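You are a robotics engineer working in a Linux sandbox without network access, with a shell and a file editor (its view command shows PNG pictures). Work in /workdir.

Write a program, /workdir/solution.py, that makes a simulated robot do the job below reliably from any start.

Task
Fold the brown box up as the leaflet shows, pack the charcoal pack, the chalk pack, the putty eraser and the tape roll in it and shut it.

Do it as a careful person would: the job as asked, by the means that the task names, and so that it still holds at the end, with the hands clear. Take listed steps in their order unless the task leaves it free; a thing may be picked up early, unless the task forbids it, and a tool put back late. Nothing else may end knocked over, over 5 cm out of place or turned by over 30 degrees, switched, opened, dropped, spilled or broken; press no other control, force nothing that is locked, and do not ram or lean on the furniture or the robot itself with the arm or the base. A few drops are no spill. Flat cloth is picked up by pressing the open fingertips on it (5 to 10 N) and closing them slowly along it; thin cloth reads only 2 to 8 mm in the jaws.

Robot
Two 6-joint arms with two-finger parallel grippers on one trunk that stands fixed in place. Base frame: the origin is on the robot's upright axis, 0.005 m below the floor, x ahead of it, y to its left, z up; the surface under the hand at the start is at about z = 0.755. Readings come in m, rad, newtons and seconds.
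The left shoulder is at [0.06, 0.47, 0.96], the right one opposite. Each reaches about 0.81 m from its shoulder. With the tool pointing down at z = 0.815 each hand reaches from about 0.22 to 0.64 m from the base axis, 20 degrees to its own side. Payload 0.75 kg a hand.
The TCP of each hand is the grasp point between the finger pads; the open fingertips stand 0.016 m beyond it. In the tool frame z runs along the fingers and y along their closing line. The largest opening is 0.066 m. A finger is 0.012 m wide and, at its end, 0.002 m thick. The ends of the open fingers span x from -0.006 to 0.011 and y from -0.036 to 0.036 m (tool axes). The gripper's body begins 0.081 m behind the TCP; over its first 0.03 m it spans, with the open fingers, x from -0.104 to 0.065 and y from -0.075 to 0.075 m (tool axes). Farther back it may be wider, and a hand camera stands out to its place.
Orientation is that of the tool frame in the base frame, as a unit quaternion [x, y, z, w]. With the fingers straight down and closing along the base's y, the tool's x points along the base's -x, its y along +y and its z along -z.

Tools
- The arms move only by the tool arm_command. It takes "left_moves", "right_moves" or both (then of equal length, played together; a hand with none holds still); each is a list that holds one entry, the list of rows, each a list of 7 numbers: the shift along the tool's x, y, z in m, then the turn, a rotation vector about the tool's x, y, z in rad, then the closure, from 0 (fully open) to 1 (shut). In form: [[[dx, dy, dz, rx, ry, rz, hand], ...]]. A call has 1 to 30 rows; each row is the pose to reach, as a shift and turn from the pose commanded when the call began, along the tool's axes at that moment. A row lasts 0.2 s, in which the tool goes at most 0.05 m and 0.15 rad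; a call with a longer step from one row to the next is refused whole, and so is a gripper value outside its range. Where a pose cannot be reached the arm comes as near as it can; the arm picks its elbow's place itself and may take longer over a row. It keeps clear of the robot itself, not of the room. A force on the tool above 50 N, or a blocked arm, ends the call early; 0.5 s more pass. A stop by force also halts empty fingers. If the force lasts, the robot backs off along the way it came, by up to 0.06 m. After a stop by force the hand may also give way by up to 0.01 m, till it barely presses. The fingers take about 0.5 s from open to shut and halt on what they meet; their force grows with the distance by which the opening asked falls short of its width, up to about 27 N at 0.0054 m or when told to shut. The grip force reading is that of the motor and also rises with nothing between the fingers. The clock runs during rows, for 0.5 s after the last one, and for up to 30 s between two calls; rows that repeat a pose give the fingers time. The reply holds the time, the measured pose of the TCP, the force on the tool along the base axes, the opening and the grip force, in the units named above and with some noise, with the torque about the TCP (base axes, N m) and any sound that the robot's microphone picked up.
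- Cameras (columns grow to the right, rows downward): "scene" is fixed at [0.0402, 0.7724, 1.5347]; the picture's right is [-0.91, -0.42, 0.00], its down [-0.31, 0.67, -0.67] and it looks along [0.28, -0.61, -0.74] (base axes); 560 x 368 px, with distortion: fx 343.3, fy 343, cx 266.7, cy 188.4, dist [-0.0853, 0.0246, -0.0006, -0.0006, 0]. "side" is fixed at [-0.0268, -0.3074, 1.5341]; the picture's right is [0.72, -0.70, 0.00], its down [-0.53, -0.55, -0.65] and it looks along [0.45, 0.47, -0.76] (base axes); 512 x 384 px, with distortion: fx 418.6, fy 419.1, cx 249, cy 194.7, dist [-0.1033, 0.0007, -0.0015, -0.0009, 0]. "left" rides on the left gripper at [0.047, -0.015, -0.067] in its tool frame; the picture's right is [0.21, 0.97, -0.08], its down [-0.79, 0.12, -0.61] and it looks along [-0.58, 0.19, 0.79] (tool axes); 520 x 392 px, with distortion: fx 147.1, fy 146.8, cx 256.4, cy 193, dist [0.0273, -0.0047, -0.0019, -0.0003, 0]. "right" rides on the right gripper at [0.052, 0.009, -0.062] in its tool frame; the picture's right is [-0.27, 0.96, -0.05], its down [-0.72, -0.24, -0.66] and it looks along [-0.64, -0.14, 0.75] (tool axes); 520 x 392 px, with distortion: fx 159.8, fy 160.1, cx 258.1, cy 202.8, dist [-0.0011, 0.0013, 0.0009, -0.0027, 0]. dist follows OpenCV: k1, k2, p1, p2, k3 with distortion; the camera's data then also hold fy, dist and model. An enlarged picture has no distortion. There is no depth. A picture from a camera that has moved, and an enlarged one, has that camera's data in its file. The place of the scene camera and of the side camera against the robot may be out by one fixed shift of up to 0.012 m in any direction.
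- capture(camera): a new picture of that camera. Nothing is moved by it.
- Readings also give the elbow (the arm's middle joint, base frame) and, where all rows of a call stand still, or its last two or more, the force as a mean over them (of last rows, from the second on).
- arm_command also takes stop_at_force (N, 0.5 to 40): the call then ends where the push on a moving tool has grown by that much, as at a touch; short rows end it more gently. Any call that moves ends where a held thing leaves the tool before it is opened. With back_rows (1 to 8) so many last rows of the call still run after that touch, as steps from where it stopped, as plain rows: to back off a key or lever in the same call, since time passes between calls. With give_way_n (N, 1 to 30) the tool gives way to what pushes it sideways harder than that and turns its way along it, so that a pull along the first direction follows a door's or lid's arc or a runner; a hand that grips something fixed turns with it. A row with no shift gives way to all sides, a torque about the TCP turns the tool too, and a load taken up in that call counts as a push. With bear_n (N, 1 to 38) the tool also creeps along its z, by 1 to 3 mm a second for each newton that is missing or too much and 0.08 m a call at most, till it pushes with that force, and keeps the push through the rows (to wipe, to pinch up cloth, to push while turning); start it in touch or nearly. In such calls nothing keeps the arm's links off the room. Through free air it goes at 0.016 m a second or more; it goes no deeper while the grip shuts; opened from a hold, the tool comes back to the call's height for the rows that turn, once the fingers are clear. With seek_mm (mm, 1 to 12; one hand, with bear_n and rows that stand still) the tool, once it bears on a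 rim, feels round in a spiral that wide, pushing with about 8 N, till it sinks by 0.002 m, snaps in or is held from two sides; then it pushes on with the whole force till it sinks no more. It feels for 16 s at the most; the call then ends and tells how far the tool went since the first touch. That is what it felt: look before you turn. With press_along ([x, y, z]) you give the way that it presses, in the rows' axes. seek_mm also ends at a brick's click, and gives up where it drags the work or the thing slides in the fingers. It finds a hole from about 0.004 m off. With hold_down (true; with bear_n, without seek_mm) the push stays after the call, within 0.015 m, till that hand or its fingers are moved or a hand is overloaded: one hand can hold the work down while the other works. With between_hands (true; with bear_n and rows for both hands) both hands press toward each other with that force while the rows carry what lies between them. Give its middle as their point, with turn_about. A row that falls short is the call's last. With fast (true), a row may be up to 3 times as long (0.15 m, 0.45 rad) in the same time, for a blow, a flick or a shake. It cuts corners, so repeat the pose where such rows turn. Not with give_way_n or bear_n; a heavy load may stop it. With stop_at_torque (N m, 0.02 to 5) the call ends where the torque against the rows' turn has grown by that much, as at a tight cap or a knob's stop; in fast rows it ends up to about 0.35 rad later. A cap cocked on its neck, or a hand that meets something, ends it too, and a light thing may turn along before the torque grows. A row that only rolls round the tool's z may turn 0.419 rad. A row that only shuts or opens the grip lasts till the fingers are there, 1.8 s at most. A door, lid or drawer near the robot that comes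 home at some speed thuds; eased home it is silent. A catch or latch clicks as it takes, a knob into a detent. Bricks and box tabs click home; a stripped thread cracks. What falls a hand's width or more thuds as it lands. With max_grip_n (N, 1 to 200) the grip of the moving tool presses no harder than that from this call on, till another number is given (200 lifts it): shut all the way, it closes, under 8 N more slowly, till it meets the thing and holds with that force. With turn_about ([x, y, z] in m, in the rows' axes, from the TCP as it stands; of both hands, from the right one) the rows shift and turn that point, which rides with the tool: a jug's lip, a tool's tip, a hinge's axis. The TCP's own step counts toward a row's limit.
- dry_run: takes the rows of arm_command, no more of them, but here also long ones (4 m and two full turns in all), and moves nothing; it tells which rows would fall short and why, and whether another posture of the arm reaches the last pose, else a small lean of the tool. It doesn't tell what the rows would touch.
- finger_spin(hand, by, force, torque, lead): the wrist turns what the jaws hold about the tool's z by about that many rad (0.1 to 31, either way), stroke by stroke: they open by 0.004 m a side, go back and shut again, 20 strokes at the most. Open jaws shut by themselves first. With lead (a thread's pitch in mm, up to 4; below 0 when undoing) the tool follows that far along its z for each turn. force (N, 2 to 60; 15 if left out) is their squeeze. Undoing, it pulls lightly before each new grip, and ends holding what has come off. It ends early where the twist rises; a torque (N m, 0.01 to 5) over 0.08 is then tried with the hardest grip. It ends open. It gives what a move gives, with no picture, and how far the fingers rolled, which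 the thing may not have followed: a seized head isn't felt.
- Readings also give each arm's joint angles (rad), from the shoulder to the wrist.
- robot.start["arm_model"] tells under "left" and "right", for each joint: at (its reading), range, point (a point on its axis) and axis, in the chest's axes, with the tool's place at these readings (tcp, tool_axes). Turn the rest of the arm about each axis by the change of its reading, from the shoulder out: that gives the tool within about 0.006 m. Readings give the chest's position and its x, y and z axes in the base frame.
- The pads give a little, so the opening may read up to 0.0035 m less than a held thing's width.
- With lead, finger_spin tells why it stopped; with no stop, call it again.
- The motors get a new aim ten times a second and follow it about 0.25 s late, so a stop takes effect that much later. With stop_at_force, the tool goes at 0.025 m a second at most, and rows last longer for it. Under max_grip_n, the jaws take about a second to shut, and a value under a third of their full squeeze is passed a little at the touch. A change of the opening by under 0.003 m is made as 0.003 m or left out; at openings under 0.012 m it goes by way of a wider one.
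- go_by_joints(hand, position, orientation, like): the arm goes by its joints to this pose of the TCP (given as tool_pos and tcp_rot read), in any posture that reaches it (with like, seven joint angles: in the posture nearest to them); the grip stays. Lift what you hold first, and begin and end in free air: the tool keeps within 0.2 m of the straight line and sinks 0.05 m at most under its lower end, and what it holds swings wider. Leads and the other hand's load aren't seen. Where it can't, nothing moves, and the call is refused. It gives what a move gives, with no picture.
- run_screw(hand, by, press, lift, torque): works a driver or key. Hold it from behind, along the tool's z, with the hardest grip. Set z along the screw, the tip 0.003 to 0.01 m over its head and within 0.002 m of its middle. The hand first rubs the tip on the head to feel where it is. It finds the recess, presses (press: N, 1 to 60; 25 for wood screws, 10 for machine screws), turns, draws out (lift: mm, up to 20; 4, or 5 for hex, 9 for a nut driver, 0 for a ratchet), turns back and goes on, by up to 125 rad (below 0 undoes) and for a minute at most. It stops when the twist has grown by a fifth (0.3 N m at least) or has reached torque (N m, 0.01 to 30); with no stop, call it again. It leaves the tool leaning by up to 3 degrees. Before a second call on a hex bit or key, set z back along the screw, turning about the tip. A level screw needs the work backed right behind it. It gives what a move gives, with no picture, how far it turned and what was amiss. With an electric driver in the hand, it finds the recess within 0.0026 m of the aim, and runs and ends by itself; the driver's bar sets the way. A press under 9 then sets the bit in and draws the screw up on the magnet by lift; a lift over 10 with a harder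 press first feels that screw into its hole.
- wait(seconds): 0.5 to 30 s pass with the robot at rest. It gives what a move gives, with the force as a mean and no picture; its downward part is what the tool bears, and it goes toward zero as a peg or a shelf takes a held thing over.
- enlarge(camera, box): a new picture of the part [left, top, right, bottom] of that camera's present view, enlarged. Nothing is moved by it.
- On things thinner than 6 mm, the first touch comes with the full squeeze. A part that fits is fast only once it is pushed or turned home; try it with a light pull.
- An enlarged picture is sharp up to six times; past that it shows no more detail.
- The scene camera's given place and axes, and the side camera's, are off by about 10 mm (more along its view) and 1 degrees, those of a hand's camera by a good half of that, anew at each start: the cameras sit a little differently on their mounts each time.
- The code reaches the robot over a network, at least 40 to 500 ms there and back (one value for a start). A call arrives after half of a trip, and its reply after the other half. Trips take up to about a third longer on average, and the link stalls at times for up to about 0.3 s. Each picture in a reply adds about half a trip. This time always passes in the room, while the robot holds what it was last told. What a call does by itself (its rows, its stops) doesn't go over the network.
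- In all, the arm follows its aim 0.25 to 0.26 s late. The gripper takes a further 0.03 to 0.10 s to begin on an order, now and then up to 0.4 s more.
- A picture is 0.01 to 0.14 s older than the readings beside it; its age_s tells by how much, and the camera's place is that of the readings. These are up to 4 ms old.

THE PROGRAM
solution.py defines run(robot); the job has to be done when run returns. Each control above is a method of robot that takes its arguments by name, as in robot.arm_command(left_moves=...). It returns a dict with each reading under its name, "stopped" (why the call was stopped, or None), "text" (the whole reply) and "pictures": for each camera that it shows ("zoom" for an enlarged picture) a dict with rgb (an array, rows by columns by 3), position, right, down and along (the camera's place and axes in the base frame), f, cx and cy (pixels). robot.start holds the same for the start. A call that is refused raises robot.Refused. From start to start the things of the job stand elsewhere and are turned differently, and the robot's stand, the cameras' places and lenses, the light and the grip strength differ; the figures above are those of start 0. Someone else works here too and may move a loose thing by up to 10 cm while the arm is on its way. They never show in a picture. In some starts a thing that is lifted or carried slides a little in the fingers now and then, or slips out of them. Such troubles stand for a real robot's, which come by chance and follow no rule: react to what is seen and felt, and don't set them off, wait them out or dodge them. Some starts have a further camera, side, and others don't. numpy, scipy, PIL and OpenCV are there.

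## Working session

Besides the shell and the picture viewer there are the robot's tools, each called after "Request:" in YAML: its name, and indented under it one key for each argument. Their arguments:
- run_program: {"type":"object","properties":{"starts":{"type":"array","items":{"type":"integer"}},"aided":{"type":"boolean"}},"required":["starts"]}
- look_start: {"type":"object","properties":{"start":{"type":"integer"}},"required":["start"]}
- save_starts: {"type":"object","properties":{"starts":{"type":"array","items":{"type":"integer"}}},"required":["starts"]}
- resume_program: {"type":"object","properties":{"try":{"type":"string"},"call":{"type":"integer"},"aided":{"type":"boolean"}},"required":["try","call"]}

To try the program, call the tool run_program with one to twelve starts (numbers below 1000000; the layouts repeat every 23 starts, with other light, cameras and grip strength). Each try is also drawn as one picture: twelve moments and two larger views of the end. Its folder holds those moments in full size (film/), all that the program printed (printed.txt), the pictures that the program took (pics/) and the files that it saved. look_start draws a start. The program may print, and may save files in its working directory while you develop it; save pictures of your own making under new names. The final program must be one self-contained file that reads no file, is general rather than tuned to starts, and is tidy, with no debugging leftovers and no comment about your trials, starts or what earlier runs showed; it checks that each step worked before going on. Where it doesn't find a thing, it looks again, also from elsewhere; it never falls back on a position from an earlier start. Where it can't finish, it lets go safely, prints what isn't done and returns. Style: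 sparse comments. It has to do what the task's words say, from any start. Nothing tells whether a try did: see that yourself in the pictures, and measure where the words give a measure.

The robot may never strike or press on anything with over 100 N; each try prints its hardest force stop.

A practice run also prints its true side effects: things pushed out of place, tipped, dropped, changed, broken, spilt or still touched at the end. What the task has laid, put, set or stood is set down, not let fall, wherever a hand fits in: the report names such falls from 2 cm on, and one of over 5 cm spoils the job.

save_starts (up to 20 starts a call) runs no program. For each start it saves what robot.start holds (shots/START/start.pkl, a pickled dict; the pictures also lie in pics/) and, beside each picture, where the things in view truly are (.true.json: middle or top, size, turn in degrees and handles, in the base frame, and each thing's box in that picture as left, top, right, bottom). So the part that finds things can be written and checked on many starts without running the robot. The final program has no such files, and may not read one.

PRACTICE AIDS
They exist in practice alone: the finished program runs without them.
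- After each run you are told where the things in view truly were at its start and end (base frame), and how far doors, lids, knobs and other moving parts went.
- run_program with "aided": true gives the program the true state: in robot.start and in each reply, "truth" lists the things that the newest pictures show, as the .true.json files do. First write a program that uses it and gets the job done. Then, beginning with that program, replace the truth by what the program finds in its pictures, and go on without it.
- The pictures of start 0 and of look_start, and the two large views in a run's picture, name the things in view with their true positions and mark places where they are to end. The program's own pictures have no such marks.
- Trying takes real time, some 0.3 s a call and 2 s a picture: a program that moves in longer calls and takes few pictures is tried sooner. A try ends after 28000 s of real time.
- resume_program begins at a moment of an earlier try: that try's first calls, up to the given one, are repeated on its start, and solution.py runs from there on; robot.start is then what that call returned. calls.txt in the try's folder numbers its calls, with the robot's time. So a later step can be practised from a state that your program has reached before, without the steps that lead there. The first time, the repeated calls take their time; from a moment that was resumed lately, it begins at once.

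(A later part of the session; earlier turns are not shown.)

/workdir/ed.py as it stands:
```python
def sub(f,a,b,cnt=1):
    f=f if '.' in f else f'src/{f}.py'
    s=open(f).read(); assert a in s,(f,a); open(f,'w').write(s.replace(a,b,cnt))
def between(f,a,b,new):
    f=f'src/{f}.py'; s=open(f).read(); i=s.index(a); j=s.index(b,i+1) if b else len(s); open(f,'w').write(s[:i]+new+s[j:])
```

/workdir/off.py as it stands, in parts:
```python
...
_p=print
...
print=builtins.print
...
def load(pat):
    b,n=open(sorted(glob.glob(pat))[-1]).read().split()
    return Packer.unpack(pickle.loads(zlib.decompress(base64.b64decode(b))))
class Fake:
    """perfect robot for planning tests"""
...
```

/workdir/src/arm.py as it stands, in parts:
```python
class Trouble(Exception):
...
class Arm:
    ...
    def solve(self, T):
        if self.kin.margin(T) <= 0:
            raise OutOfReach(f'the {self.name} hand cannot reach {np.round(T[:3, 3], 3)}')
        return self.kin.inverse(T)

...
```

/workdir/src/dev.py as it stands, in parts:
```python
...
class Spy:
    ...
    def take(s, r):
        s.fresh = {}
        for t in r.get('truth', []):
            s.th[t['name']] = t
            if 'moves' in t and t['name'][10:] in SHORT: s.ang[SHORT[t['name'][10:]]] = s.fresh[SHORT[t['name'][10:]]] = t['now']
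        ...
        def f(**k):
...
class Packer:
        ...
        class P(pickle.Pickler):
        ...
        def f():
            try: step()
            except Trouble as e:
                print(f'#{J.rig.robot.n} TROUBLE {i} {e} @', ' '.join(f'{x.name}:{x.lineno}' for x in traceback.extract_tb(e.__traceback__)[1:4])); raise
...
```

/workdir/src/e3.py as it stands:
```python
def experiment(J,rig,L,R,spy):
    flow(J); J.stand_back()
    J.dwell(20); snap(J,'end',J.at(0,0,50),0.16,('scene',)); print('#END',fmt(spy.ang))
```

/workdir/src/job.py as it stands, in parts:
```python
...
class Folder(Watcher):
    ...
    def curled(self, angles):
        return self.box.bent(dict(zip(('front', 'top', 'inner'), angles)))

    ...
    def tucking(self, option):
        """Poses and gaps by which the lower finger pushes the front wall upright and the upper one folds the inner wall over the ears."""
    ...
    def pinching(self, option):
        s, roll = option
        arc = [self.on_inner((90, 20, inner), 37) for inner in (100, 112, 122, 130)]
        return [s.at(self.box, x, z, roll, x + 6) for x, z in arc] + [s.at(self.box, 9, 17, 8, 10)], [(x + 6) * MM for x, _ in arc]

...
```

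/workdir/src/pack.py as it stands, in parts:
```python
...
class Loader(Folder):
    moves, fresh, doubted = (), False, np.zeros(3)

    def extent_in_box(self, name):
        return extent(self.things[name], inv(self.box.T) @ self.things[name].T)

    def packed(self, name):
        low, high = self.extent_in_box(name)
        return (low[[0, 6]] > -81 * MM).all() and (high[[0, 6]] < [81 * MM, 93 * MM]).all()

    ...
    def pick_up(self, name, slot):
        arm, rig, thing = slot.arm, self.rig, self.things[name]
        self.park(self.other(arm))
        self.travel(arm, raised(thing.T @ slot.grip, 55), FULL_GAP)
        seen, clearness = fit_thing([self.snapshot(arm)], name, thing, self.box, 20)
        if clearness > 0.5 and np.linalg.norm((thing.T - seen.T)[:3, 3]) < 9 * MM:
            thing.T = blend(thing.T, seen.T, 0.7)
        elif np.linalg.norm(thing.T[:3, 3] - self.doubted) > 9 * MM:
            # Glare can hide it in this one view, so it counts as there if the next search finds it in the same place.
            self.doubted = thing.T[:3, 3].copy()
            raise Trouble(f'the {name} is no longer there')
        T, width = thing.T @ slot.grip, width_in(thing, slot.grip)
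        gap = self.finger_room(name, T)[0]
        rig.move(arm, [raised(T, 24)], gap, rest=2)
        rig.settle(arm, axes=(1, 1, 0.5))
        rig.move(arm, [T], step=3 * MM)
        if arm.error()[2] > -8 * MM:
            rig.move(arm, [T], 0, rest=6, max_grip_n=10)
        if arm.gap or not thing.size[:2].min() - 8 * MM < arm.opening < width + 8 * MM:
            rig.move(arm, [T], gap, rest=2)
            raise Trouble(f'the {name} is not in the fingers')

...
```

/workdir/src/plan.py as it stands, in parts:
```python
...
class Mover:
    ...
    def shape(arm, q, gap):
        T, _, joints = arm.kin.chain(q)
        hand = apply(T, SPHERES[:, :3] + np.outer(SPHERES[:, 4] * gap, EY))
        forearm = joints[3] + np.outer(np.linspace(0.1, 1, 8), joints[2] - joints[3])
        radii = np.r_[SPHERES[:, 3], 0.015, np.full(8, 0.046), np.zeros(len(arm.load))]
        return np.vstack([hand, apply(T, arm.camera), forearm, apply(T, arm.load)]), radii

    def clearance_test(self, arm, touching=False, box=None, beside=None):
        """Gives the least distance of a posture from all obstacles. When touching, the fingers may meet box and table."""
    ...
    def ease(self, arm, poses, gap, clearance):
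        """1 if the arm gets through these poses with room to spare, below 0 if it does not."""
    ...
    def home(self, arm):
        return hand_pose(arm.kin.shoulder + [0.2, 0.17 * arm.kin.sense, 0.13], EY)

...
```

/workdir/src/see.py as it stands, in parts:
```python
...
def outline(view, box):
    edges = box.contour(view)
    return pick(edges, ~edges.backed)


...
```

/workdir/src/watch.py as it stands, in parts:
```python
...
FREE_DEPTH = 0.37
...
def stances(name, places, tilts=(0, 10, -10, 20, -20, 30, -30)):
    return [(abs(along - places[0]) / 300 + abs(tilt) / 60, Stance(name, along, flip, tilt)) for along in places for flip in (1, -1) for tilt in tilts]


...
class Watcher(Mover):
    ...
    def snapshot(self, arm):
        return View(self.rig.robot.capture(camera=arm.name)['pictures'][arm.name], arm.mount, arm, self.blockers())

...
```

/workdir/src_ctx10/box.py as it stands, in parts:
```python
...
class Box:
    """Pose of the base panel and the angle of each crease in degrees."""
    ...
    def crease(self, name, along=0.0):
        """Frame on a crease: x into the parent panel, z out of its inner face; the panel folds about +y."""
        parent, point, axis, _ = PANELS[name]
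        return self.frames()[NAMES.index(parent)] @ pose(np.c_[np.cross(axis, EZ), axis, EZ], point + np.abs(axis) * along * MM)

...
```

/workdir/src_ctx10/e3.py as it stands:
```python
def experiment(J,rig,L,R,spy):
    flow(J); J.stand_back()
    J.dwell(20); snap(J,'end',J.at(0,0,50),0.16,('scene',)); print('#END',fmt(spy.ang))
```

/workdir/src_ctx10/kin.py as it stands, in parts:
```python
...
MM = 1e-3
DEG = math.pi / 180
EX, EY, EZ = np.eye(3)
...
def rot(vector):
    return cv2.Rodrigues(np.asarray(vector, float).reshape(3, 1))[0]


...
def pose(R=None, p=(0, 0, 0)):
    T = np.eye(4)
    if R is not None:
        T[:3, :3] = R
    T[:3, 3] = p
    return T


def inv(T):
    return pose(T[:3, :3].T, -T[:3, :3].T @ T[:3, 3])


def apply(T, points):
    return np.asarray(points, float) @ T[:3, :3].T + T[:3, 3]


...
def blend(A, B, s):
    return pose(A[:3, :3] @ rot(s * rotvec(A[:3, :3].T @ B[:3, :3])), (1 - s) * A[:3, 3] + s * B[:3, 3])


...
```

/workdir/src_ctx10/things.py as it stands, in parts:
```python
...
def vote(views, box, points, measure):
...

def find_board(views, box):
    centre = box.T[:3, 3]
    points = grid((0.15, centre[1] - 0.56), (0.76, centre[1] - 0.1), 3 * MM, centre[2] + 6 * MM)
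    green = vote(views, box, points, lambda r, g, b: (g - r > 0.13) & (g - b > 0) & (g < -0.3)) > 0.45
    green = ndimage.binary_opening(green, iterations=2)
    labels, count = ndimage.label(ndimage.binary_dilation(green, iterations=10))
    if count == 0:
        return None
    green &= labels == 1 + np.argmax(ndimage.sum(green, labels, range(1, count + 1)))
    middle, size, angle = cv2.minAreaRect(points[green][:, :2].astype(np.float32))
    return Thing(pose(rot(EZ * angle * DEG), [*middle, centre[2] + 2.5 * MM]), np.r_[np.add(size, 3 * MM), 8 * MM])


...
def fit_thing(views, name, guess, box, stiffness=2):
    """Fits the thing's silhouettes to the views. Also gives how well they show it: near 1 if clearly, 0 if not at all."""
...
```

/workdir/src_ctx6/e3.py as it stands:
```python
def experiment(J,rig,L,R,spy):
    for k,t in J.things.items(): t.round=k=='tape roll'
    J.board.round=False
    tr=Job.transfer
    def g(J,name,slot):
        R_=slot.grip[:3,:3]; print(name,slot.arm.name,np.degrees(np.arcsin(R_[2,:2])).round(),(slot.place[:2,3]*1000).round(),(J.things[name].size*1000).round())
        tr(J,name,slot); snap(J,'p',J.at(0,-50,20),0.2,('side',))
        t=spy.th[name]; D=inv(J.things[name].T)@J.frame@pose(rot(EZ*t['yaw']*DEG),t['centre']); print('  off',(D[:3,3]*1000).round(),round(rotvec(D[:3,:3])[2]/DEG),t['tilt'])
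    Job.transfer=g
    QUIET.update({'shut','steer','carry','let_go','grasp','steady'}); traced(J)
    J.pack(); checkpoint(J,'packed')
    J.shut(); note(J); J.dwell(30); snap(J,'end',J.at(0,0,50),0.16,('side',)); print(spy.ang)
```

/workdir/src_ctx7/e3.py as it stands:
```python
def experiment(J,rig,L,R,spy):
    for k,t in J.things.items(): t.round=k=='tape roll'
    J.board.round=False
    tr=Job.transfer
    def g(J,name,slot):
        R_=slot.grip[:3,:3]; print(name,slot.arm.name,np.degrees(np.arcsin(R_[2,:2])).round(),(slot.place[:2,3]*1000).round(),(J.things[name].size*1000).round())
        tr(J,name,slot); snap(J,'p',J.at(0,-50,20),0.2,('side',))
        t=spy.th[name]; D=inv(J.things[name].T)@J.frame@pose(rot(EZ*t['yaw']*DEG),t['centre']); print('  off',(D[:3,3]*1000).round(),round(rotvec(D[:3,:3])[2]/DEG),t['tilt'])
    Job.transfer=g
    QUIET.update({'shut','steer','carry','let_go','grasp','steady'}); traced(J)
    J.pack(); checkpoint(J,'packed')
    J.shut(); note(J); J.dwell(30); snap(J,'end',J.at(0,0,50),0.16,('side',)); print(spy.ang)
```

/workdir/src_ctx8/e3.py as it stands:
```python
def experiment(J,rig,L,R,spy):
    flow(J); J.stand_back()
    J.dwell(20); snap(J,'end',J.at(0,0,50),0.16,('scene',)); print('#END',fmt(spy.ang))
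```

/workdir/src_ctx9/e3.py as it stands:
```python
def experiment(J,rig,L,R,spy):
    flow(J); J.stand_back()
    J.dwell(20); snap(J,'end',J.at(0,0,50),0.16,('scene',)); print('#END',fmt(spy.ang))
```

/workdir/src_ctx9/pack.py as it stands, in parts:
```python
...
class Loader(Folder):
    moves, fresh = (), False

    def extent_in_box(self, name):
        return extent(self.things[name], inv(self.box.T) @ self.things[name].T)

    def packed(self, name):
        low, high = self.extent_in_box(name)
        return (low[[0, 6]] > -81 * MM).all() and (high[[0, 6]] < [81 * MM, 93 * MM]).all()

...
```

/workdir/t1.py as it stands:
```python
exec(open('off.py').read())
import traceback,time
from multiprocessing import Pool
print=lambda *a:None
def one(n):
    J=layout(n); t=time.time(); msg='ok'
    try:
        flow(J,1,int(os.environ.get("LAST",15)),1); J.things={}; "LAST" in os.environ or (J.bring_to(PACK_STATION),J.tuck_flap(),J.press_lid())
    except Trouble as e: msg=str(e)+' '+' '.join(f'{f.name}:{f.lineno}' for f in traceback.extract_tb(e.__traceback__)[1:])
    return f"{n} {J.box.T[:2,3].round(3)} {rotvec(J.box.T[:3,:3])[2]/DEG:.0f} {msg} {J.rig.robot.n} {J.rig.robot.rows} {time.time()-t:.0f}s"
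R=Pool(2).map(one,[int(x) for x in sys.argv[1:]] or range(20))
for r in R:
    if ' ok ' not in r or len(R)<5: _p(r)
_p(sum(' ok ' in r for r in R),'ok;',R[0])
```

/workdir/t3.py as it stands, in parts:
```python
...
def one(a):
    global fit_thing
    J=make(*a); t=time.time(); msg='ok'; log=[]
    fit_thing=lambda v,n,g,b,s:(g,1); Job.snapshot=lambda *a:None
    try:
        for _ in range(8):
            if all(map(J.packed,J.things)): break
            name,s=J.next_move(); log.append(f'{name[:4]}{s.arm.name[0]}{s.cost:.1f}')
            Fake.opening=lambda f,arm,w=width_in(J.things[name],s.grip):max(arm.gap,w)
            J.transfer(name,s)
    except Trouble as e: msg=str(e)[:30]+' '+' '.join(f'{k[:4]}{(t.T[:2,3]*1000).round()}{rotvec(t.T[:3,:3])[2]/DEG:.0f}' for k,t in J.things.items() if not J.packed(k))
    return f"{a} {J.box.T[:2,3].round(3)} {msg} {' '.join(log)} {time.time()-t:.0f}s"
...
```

```bash
cd /workdir && cat > t11.py <<'EOF'
exec(open('off.py').read())
import time,copy
J0=load('runs/073_start7/ck_06.txt')
def mutual(J,A,B):
    (P,r1),(Q,r2)=J.shape(J.left,J.left.solve(A),.04),J.shape(J.right,J.right.solve(B),.042)
    return (np.linalg.norm(P[:,None]-Q,axis=2)-r1[:,None]-r2).min()
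for x,y,yaw in ((410,250,0),(415,290,0),(435,290,0)):
    J=copy.deepcopy(J0); J.rig.robot=Fake(J); J.board=None; J.things={}
    J.box=Box(pose(rot(EZ*yaw*DEG),[x/1000,y/1000,0.755]),J.box.angles); J.far_limit=max(0.63,x/1000-0.13+FREE_DEPTH)
    for arm in (J.left,J.right): arm.aim=arm.solve(J.home(arm))
    box=J.curled((90,57,123)); cl,cr=[J.clearance_test(a,True,box) for a in (J.left,J.right)]
    Ps=[((s,r),e) for _,s in stances('front',[72],(-15,-10,-5,0,5,10,15)) for r in (-14,-7,0) for e in [J.ease(J.left,J.pinching((s,r))[0],.025,cl)] if e>0]
    Ts=[((s,r),e) for _,s in stances('front',[-72],(-20,-16,-12,-8,-4,0,4,8)) for r in (-32,-37,-42,-47) for e in [J.ease(J.right,J.tucking((s,r))[0],0,cr)] if e>0]
    nm=lambda o:f'{o[0][0].flip},{o[0][0].tilt},{o[0][1]}({o[1]:.1f})'
    _p((x,y),'pinch:',*map(nm,Ps))
    for t in Ts: _p(' ',nm(t),[round(1000*min(mutual(J,A,J.tucking(t[0])[0][-1]) for A in J.pinching(p[0])[0])) for p in Ps])
EOF
python3 t11.py
```

```text
(410, 250) pinch: 1,-15,-14(1.0) 1,-15,-7(1.0) 1,-15,0(1.0) 1,-10,-14(1.0) 1,-10,-7(1.0) 1,-10,0(1.0) 1,-5,-14(0.9) 1,-5,-7(1.0) 1,-5,0(1.0) 1,0,-14(0.8) 1,0,-7(1.0) 1,0,0(1.0) 1,5,-14(0.7) 1,5,-7(1.0) 1,5,0(1.0) 1,10,-14(0.4) 1,10,-7(0.7) 1,10,0(1.0) 1,15,-7(0.4) 1,15,0(0.7) -1,-15,-14(1.0) -1,-15,-7(1.0) -1,-15,0(1.0) -1,-10,-14(1.0) -1,-10,-7(1.0) -1,-10,0(1.0) -1,-5,-14(1.0) -1,-5,-7(1.0) -1,-5,0(1.0) -1,0,-14(0.9) -1,0,-7(1.0) -1,0,0(1.0) -1,5,-14(0.7) -1,5,-7(1.0) -1,5,0(1.0) -1,10,-14(0.5) -1,10,-7(0.8) -1,10,0(1.0) -1,15,-14(0.1) -1,15,-7(0.5) -1,15,0(0.8)
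  1,-8,-32(0.2) [-17, -13, -12, -8, -6, -5, 3, 2, 4, 7, 3, 5, 8, 4, 6, 5, 12, 15, 13, 21, -26, -27, -29, -17, -16, -17, -11, -8, -6, -13, -7, -5, -13, -3, -3, -20, -3, 10, -22, -4, 14]
  1,-8,-37(0.2) [-11, -13, -9, -5, -5, -2, 3, 3, 6, 4, 4, 7, 5, 5, 8, 10, 15, 17, 18, 27, -26, -29, -26, -14, -17, -15, -8, -7, -2, -6, -6, -2, -4, -3, 1, -8, 9, 13, -10, 9, 22]
  1,-8,-42(0.2) [-13, -10, -4, -6, -3, 3, 3, 5, 10, 4, 6, 11, 5, 7, 13, 14, 16, 21, 24, 30, -28, -28, -21, -17, -16, -10, -8, -4, 2, -6, -4, 4, -4, -1, 6, 4, 11, 17, 3, 21, 26]
  1,-8,-47(0.2) [-11, -7, 4, -4, 0, 10, 4, 8, 17, 5, 9, 18, 6, 10, 19, 15, 19, 27, 28, 35, -29, -23, -14, -16, -12, -4, -5, 0, 7, -5, 1, 11, -3, 4, 14, 10, 15, 23, 16, 24, 31]
  1,-4,-32(0.1) [-24, -25, -22, -15, -17, -15, -5, -9, -7, -3, -8, -6, -3, -6, -5, -1, 3, 5, 5, 14, -30, -31, -34, -24, -22, -22, -16, -16, -14, -15, -15, -13, -15, -11, -11, -17, -2, 0, -21, -4, 9]
  1,-4,-37(0.3) [-22, -24, -19, -16, -16, -13, -8, -8, -5, -7, -6, -4, -6, -5, -2, 3, 4, 7, 10, 16, -29, -34, -31, -21, -22, -19, -16, -15, -9, -14, -14, -9, -11, -11, -7, -6, -1, 2, -9, 8, 11]
  1,-4,-42(0.5) [-24, -21, -13, -17, -14, -7, -8, -6, 0, -7, -5, 2, -6, -4, 3, 4, 5, 11, 15, 20, -33, -33, -24, -21, -20, -14, -16, -11, -4, -14, -11, -3, -12, -9, -1, -1, 1, 7, 3, 10, 16]
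  1,-4,-47(0.5) [-22, -16, -4, -16, -10, 1, -7, -2, 8, -6, -1, 9, -5, 0, 10, 4, 9, 18, 18, 26, -33, -27, -17, -20, -16, -7, -13, -7, 4, -13, -6, 5, -10, -4, 7, -1, 5, 14, 9, 14, 22]
  1,0,-32(0.0) [-24, -28, -26, -16, -20, -18, -7, -10, -9, -7, -9, -8, -6, -8, -7, -7, 0, 3, -1, 8, -28, -32, -31, -25, -24, -23, -16, -16, -14, -16, -14, -13, -16, -13, -12, -17, -3, -2, -21, -4, 8]
  1,0,-37(0.3) [-26, -27, -23, -19, -19, -16, -10, -10, -7, -8, -8, -6, -7, -7, -5, -3, 3, 5, 5, 14, -29, -31, -28, -23, -23, -20, -15, -15, -12, -13, -13, -10, -12, -12, -9, -7, -2, 0, -9, 8, 10]
  1,0,-42(0.4) [-28, -26, -16, -19, -18, -10, -10, -9, -2, -9, -7, -1, -7, -6, 1, 2, 4, 10, 12, 18, -32, -30, -23, -24, -22, -13, -15, -13, -6, -14, -12, -5, -12, -11, -3, -3, -1, 6, 3, 9, 14]
  1,0,-47(0.5) [-27, -20, -7, -19, -13, -1, -9, -4, 6, -8, -3, 7, -7, -2, 9, 3, 7, 16, 17, 24, -30, -25, -16, -23, -16, -6, -14, -9, 2, -13, -7, 4, -12, -6, 5, -2, 3, 13, 8, 12, 21]
  1,4,-37(0.2) [-28, -29, -26, -19, -20, -17, -10, -10, -8, -9, -9, -7, -7, -8, -5, -8, 0, 4, 0, 12, -32, -34, -30, -24, -25, -22, -15, -15, -13, -14, -14, -11, -12, -13, -10, -7, -3, 0, -8, 7, 10]
  1,4,-42(0.4) [-29, -28, -18, -20, -19, -11, -10, -9, -3, -9, -8, -1, -8, -7, 0, -3, 3, 9, 8, 18, -34, -32, -21, -25, -24, -15, -15, -14, -7, -14, -13, -5, -13, -11, -4, -3, -1, 5, 3, 8, 14]
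  1,4,-47(0.4) [-29, -22, -9, -20, -14, -2, -10, -5, 5, -9, -4, 6, -7, -2, 8, 3, 7, 16, 16, 24, -34, -25, -14, -25, -18, -5, -15, -9, 1, -14, -8, 3, -12, -6, 5, -2, 3, 12, 8, 12, 19]
  1,8,-42(0.2) [-37, -36, -23, -27, -26, -17, -18, -17, -9, -17, -15, -8, -15, -14, -6, -8, -4, 2, 3, 11, -41, -40, -25, -32, -31, -20, -23, -22, -13, -21, -20, -11, -20, -18, -9, -10, -8, -1, 0, 1, 6]
  1,8,-47(0.3) [-37, -27, -12, -27, -20, -7, -18, -11, -1, -16, -10, 1, -14, -8, 3, -5, 0, 10, 9, 16, -42, -29, -17, -32, -23, -9, -22, -15, -4, -21, -14, -2, -19, -12, 0, -9, -3, 4, 1, 4, 9]
(415, 290) pinch: 1,-15,-14(1.0) 1,-15,-7(1.0) 1,-15,0(1.0) 1,-10,-14(1.0) 1,-10,-7(1.0) 1,-10,0(1.0) 1,-5,-14(1.0) 1,-5,-7(1.0) 1,-5,0(1.0) 1,0,-14(1.0) 1,0,-7(1.0) 1,0,0(1.0) 1,5,-14(1.0) 1,5,-7(1.0) 1,5,0(1.0) 1,10,-14(0.8) 1,10,-7(1.0) 1,10,0(1.0) 1,15,-14(0.5) 1,15,-7(0.8) 1,15,0(1.0) -1,-15,-14(1.0) -1,-15,-7(1.0) -1,-15,0(1.0) -1,-10,-14(1.0) -1,-10,-7(1.0) -1,-10,0(1.0) -1,-5,-14(1.0) -1,-5,-7(1.0) -1,-5,0(1.0) -1,0,-14(1.0) -1,0,-7(1.0) -1,0,0(1.0) -1,5,-14(0.9) -1,5,-7(0.9) -1,5,0(0.9) -1,10,-14(0.8) -1,10,-7(0.8) -1,10,0(0.8) -1,15,-14(0.6) -1,15,-7(0.8) -1,15,0(0.8)
(435, 290) pinch: 1,-15,-14(1.0) 1,-15,-7(1.0) 1,-15,0(1.0) 1,-10,-14(1.0) 1,-10,-7(1.0) 1,-10,0(1.0) 1,-5,-14(1.0) 1,-5,-7(1.0) 1,-5,0(1.0) 1,0,-14(0.9) 1,0,-7(1.0) 1,0,0(1.0) 1,5,-14(0.8) 1,5,-7(1.0) 1,5,0(1.0) 1,10,-14(0.5) 1,10,-7(0.8) 1,10,0(1.0) 1,15,-14(0.1) 1,15,-7(0.4) 1,15,0(0.7) -1,-15,-14(1.0) -1,-15,-7(1.0) -1,-15,0(1.0) -1,-10,-14(1.0) -1,-10,-7(1.0) -1,-10,0(1.0) -1,-5,-14(1.0) -1,-5,-7(1.0) -1,-5,0(1.0) -1,0,-14(1.0) -1,0,-7(1.0) -1,0,0(1.0) -1,5,-14(0.8) -1,5,-7(0.9) -1,5,0(0.9) -1,10,-14(0.5) -1,10,-7(0.8) -1,10,0(0.8) -1,15,-14(0.2) -1,15,-7(0.5) -1,15,0(0.8)
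```

```bash
cd /workdir && cat > t8.py <<'EOF'
from off import *
def gapat(d,ck,calls):
    J=load(d+f'/ck_{ck}.txt'); best=(9,)
    for n,cmd,r in pickle.load(open(d+'/rec.pkl','rb')):
        if n not in calls: continue
        for a in J.rig.arms.values(): a.take(r)
        (P,r1),(Q,r2)=[J.shape(a,a.q+a.offsets,a.opening) for a in (J.left,J.right)]
        D=np.linalg.norm(P[:,None]-Q,axis=2)-r1[:,None]-r2; i,j=np.unravel_index(D.argmin(),D.shape)
        e=[Rotation.from_matrix((inv(J.box.crease('front'))@a.tool)[:3,:3]@np.c_[EY,EX,-EZ].T).as_euler('YXZ',True).round().astype(int).tolist() for a in (J.left,J.right)]
        best=min(best,(round(float(D.min()),4),n,int(i),int(j),e))
    return best
for n in (371,372,373,377): print(gapat('runs/073_start7','06',[n]))
for d in sorted(glob.glob('runs/'+(sys.argv[1:] or ['07[13]_*'])[0])):
    try:
        a,b=[int(open(d+f'/ck_0{k}.txt').read().split()[1]) for k in (6,7)]; print(d,gapat(d,'06',range(a,b))[:6])
    except FileNotFoundError: pass
EOF
python3 t8.py
```

```text
(0.0542, 371, 28, 33, [[0, 0, -29], [-31, -7, 0]])
(-0.0061, 372, 45, 41, [[-14, 10, 0], [-31, -7, 0]])
(-0.01, 373, 45, 41, [[-14, 10, 0], [-31, -7, 0]])
(-0.0078, 377, 45, 41, [[-11, 8, 0], [-31, -7, 0]])
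runs/071_start10 (0.0122, 375, 34, 41, [[-7, 0, 0], [-40, -15, -1]])
runs/071_start7 (-0.0072, 398, 45, 41, [[-14, 10, 0], [-29, -7, 0]])
runs/071_start8 (-0.0056, 331, 45, 41, [[-14, 10, 0], [-30, -7, 0]])
runs/071_start9 (-0.0064, 370, 45, 41, [[-14, 10, 0], [-30, -7, -1]])
runs/073_start11 (-0.0009, 380, 45, 41, [[-14, 10, 0], [-30, -7, 0]])
runs/073_start12 (0.0153, 406, 34, 41, [[1, 19, 0], [-47, 0, 0]])
runs/073_start9 (-0.006, 380, 45, 41, [[-14, 10, 0], [-30, -7, -1]])
```

```bash
cd /workdir && python3 - <<'EOF'
from PIL import Image
import glob,re,json
ims=[]
for run,calls in (('073_start9',(605,656)),('073_start12',(669,762))):
    t={int(l.split()[0]):float(l.split()[1]) for l in open(f'/workdir/runs/{run}/calls.txt') if l[0].isdigit()}
    names=[l.split() for l in open(f'/workdir/runs/{run}/calls.txt') if l[0].isdigit()]
    pics=sorted(glob.glob(f'/workdir/runs/{run}/pics/*.png'),key=lambda f:int(f.split('/')[-1].split('_')[0]))
    pics=[p for p in pics if not p.split('/')[-1].startswith('000')]
    shots=[int(n[0]) for n in names if n[3] in('capture','enlarge')]
    for c in calls: f=pics[shots.index(c)]; print(f); ims.append(Image.open(f))
W=Image.new('RGB',(1040,784))
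for i,im in enumerate(ims): W.paste(im,(i%2*520,i//2*392))
W.save('/workdir/v/m.png')
EOF
```

```text
/workdir/runs/073_start9/pics/664_right.png
/workdir/runs/073_start9/pics/717_right.png
/workdir/runs/073_start12/pics/731_right.png
/workdir/runs/073_start12/pics/826_left.png
```

View /workdir/v/m.png

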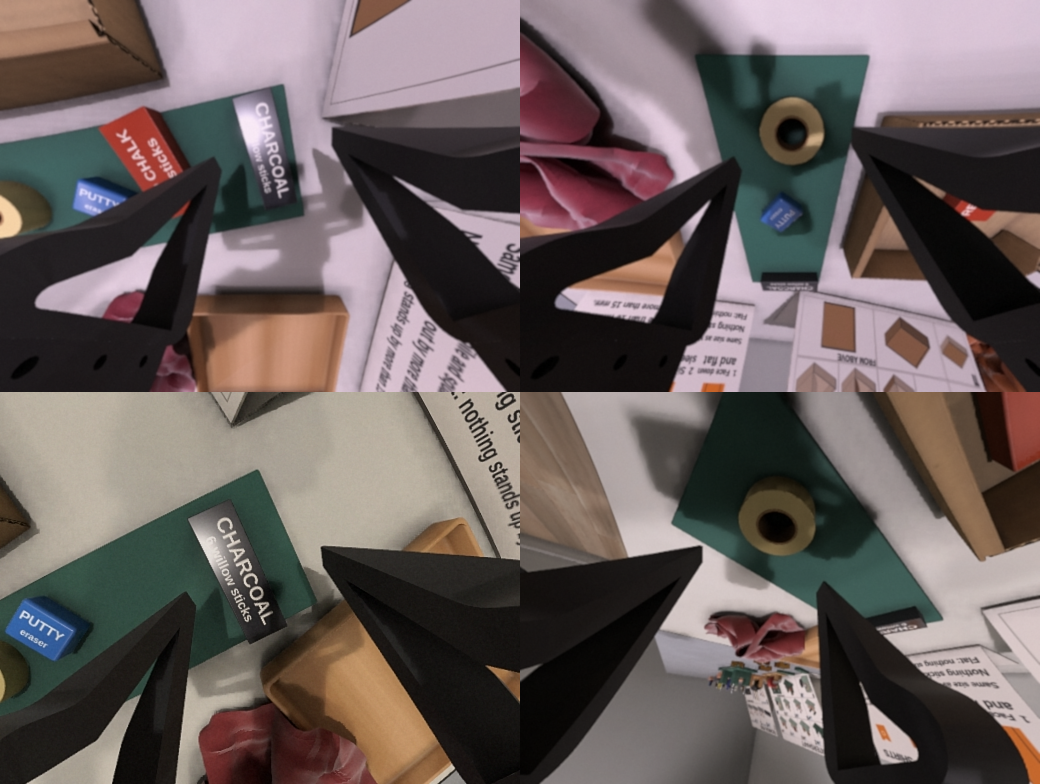

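```bash
cd /workdir && cat > /tmp/e.py <<'EOF'
from ed import *
sub('things',"def find_board(views, box):","""def board_green(r, g, b):
    return (g - r > 0.13) & (g - b > 0) & (g < -0.3)


def find_board(views, box):""")
sub('things',"lambda r, g, b: (g - r > 0.13) & (g - b > 0) & (g < -0.3))","board_green)")
sub('pack',"    moves, fresh, doubted = (), False, np.zeros(3)","    moves, fresh = (), False")
between('pack',"        seen, clearness = fit_thing([self.snapshot","        T, width = thing.T @ slot.grip","""        views = [self.snapshot(arm)]
        seen, clearness = fit_thing(views, name, thing, self.box, 20)
        bare = vote(views, self.box, apply(thing.T, thing.outline() * [0.7, 0.7, 1])[None], board_green).mean()
        if clearness > 0.5 and np.linalg.norm((thing.T - seen.T)[:3, 3]) < 9 * MM:
            thing.T = blend(thing.T, seen.T, 0.7)
        elif clearness > 0.75 or bare > 0.25:
            raise Trouble(f'the {name} is no longer there')
""")
s=open('t3.py').read().replace("global fit_thing","global fit_thing, vote").replace("Job.snapshot=lambda *a:None","Job.snapshot=lambda *a:None; vote=lambda *a:np.zeros(1)"); open('t3.py','w').write(s)
EOF
PYTHONPATH=. python3 /tmp/e.py; sed -n '/def pick_up/,/def transfer/p' src/pack.py | head -16; time OMP_NUM_THREADS=1 LAST=15 timeout 570 python3 t1.py 2>&1 | cut -c1-190 | tail -24
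```

```text
    def pick_up(self, name, slot):
        arm, rig, thing = slot.arm, self.rig, self.things[name]
        self.park(self.other(arm))
        self.travel(arm, raised(thing.T @ slot.grip, 55), FULL_GAP)
        views = [self.snapshot(arm)]
        seen, clearness = fit_thing(views, name, thing, self.box, 20)
        bare = vote(views, self.box, apply(thing.T, thing.outline() * [0.7, 0.7, 1])[None], board_green).mean()
        if clearness > 0.5 and np.linalg.norm((thing.T - seen.T)[:3, 3]) < 9 * MM:
            thing.T = blend(thing.T, seen.T, 0.7)
        elif clearness > 0.75 or bare > 0.25:
            raise Trouble(f'the {name} is no longer there')
        T, width = thing.T @ slot.grip, width_in(thing, slot.grip)
        gap = self.finger_room(name, T)[0]
        rig.move(arm, [raised(T, 24)], gap, rest=2)
        rig.settle(arm, axes=(1, 1, 0.5))
        rig.move(arm, [T], step=3 * MM)
20 ok; 0 [0.395 0.115] 0 ok 297 2983 30s
real	5m14.585s
user	9m59.134s
sys	0m0.185s
```

```bash
cd /workdir && python3 build.py src/e3.py
```

```text
(no output)
```

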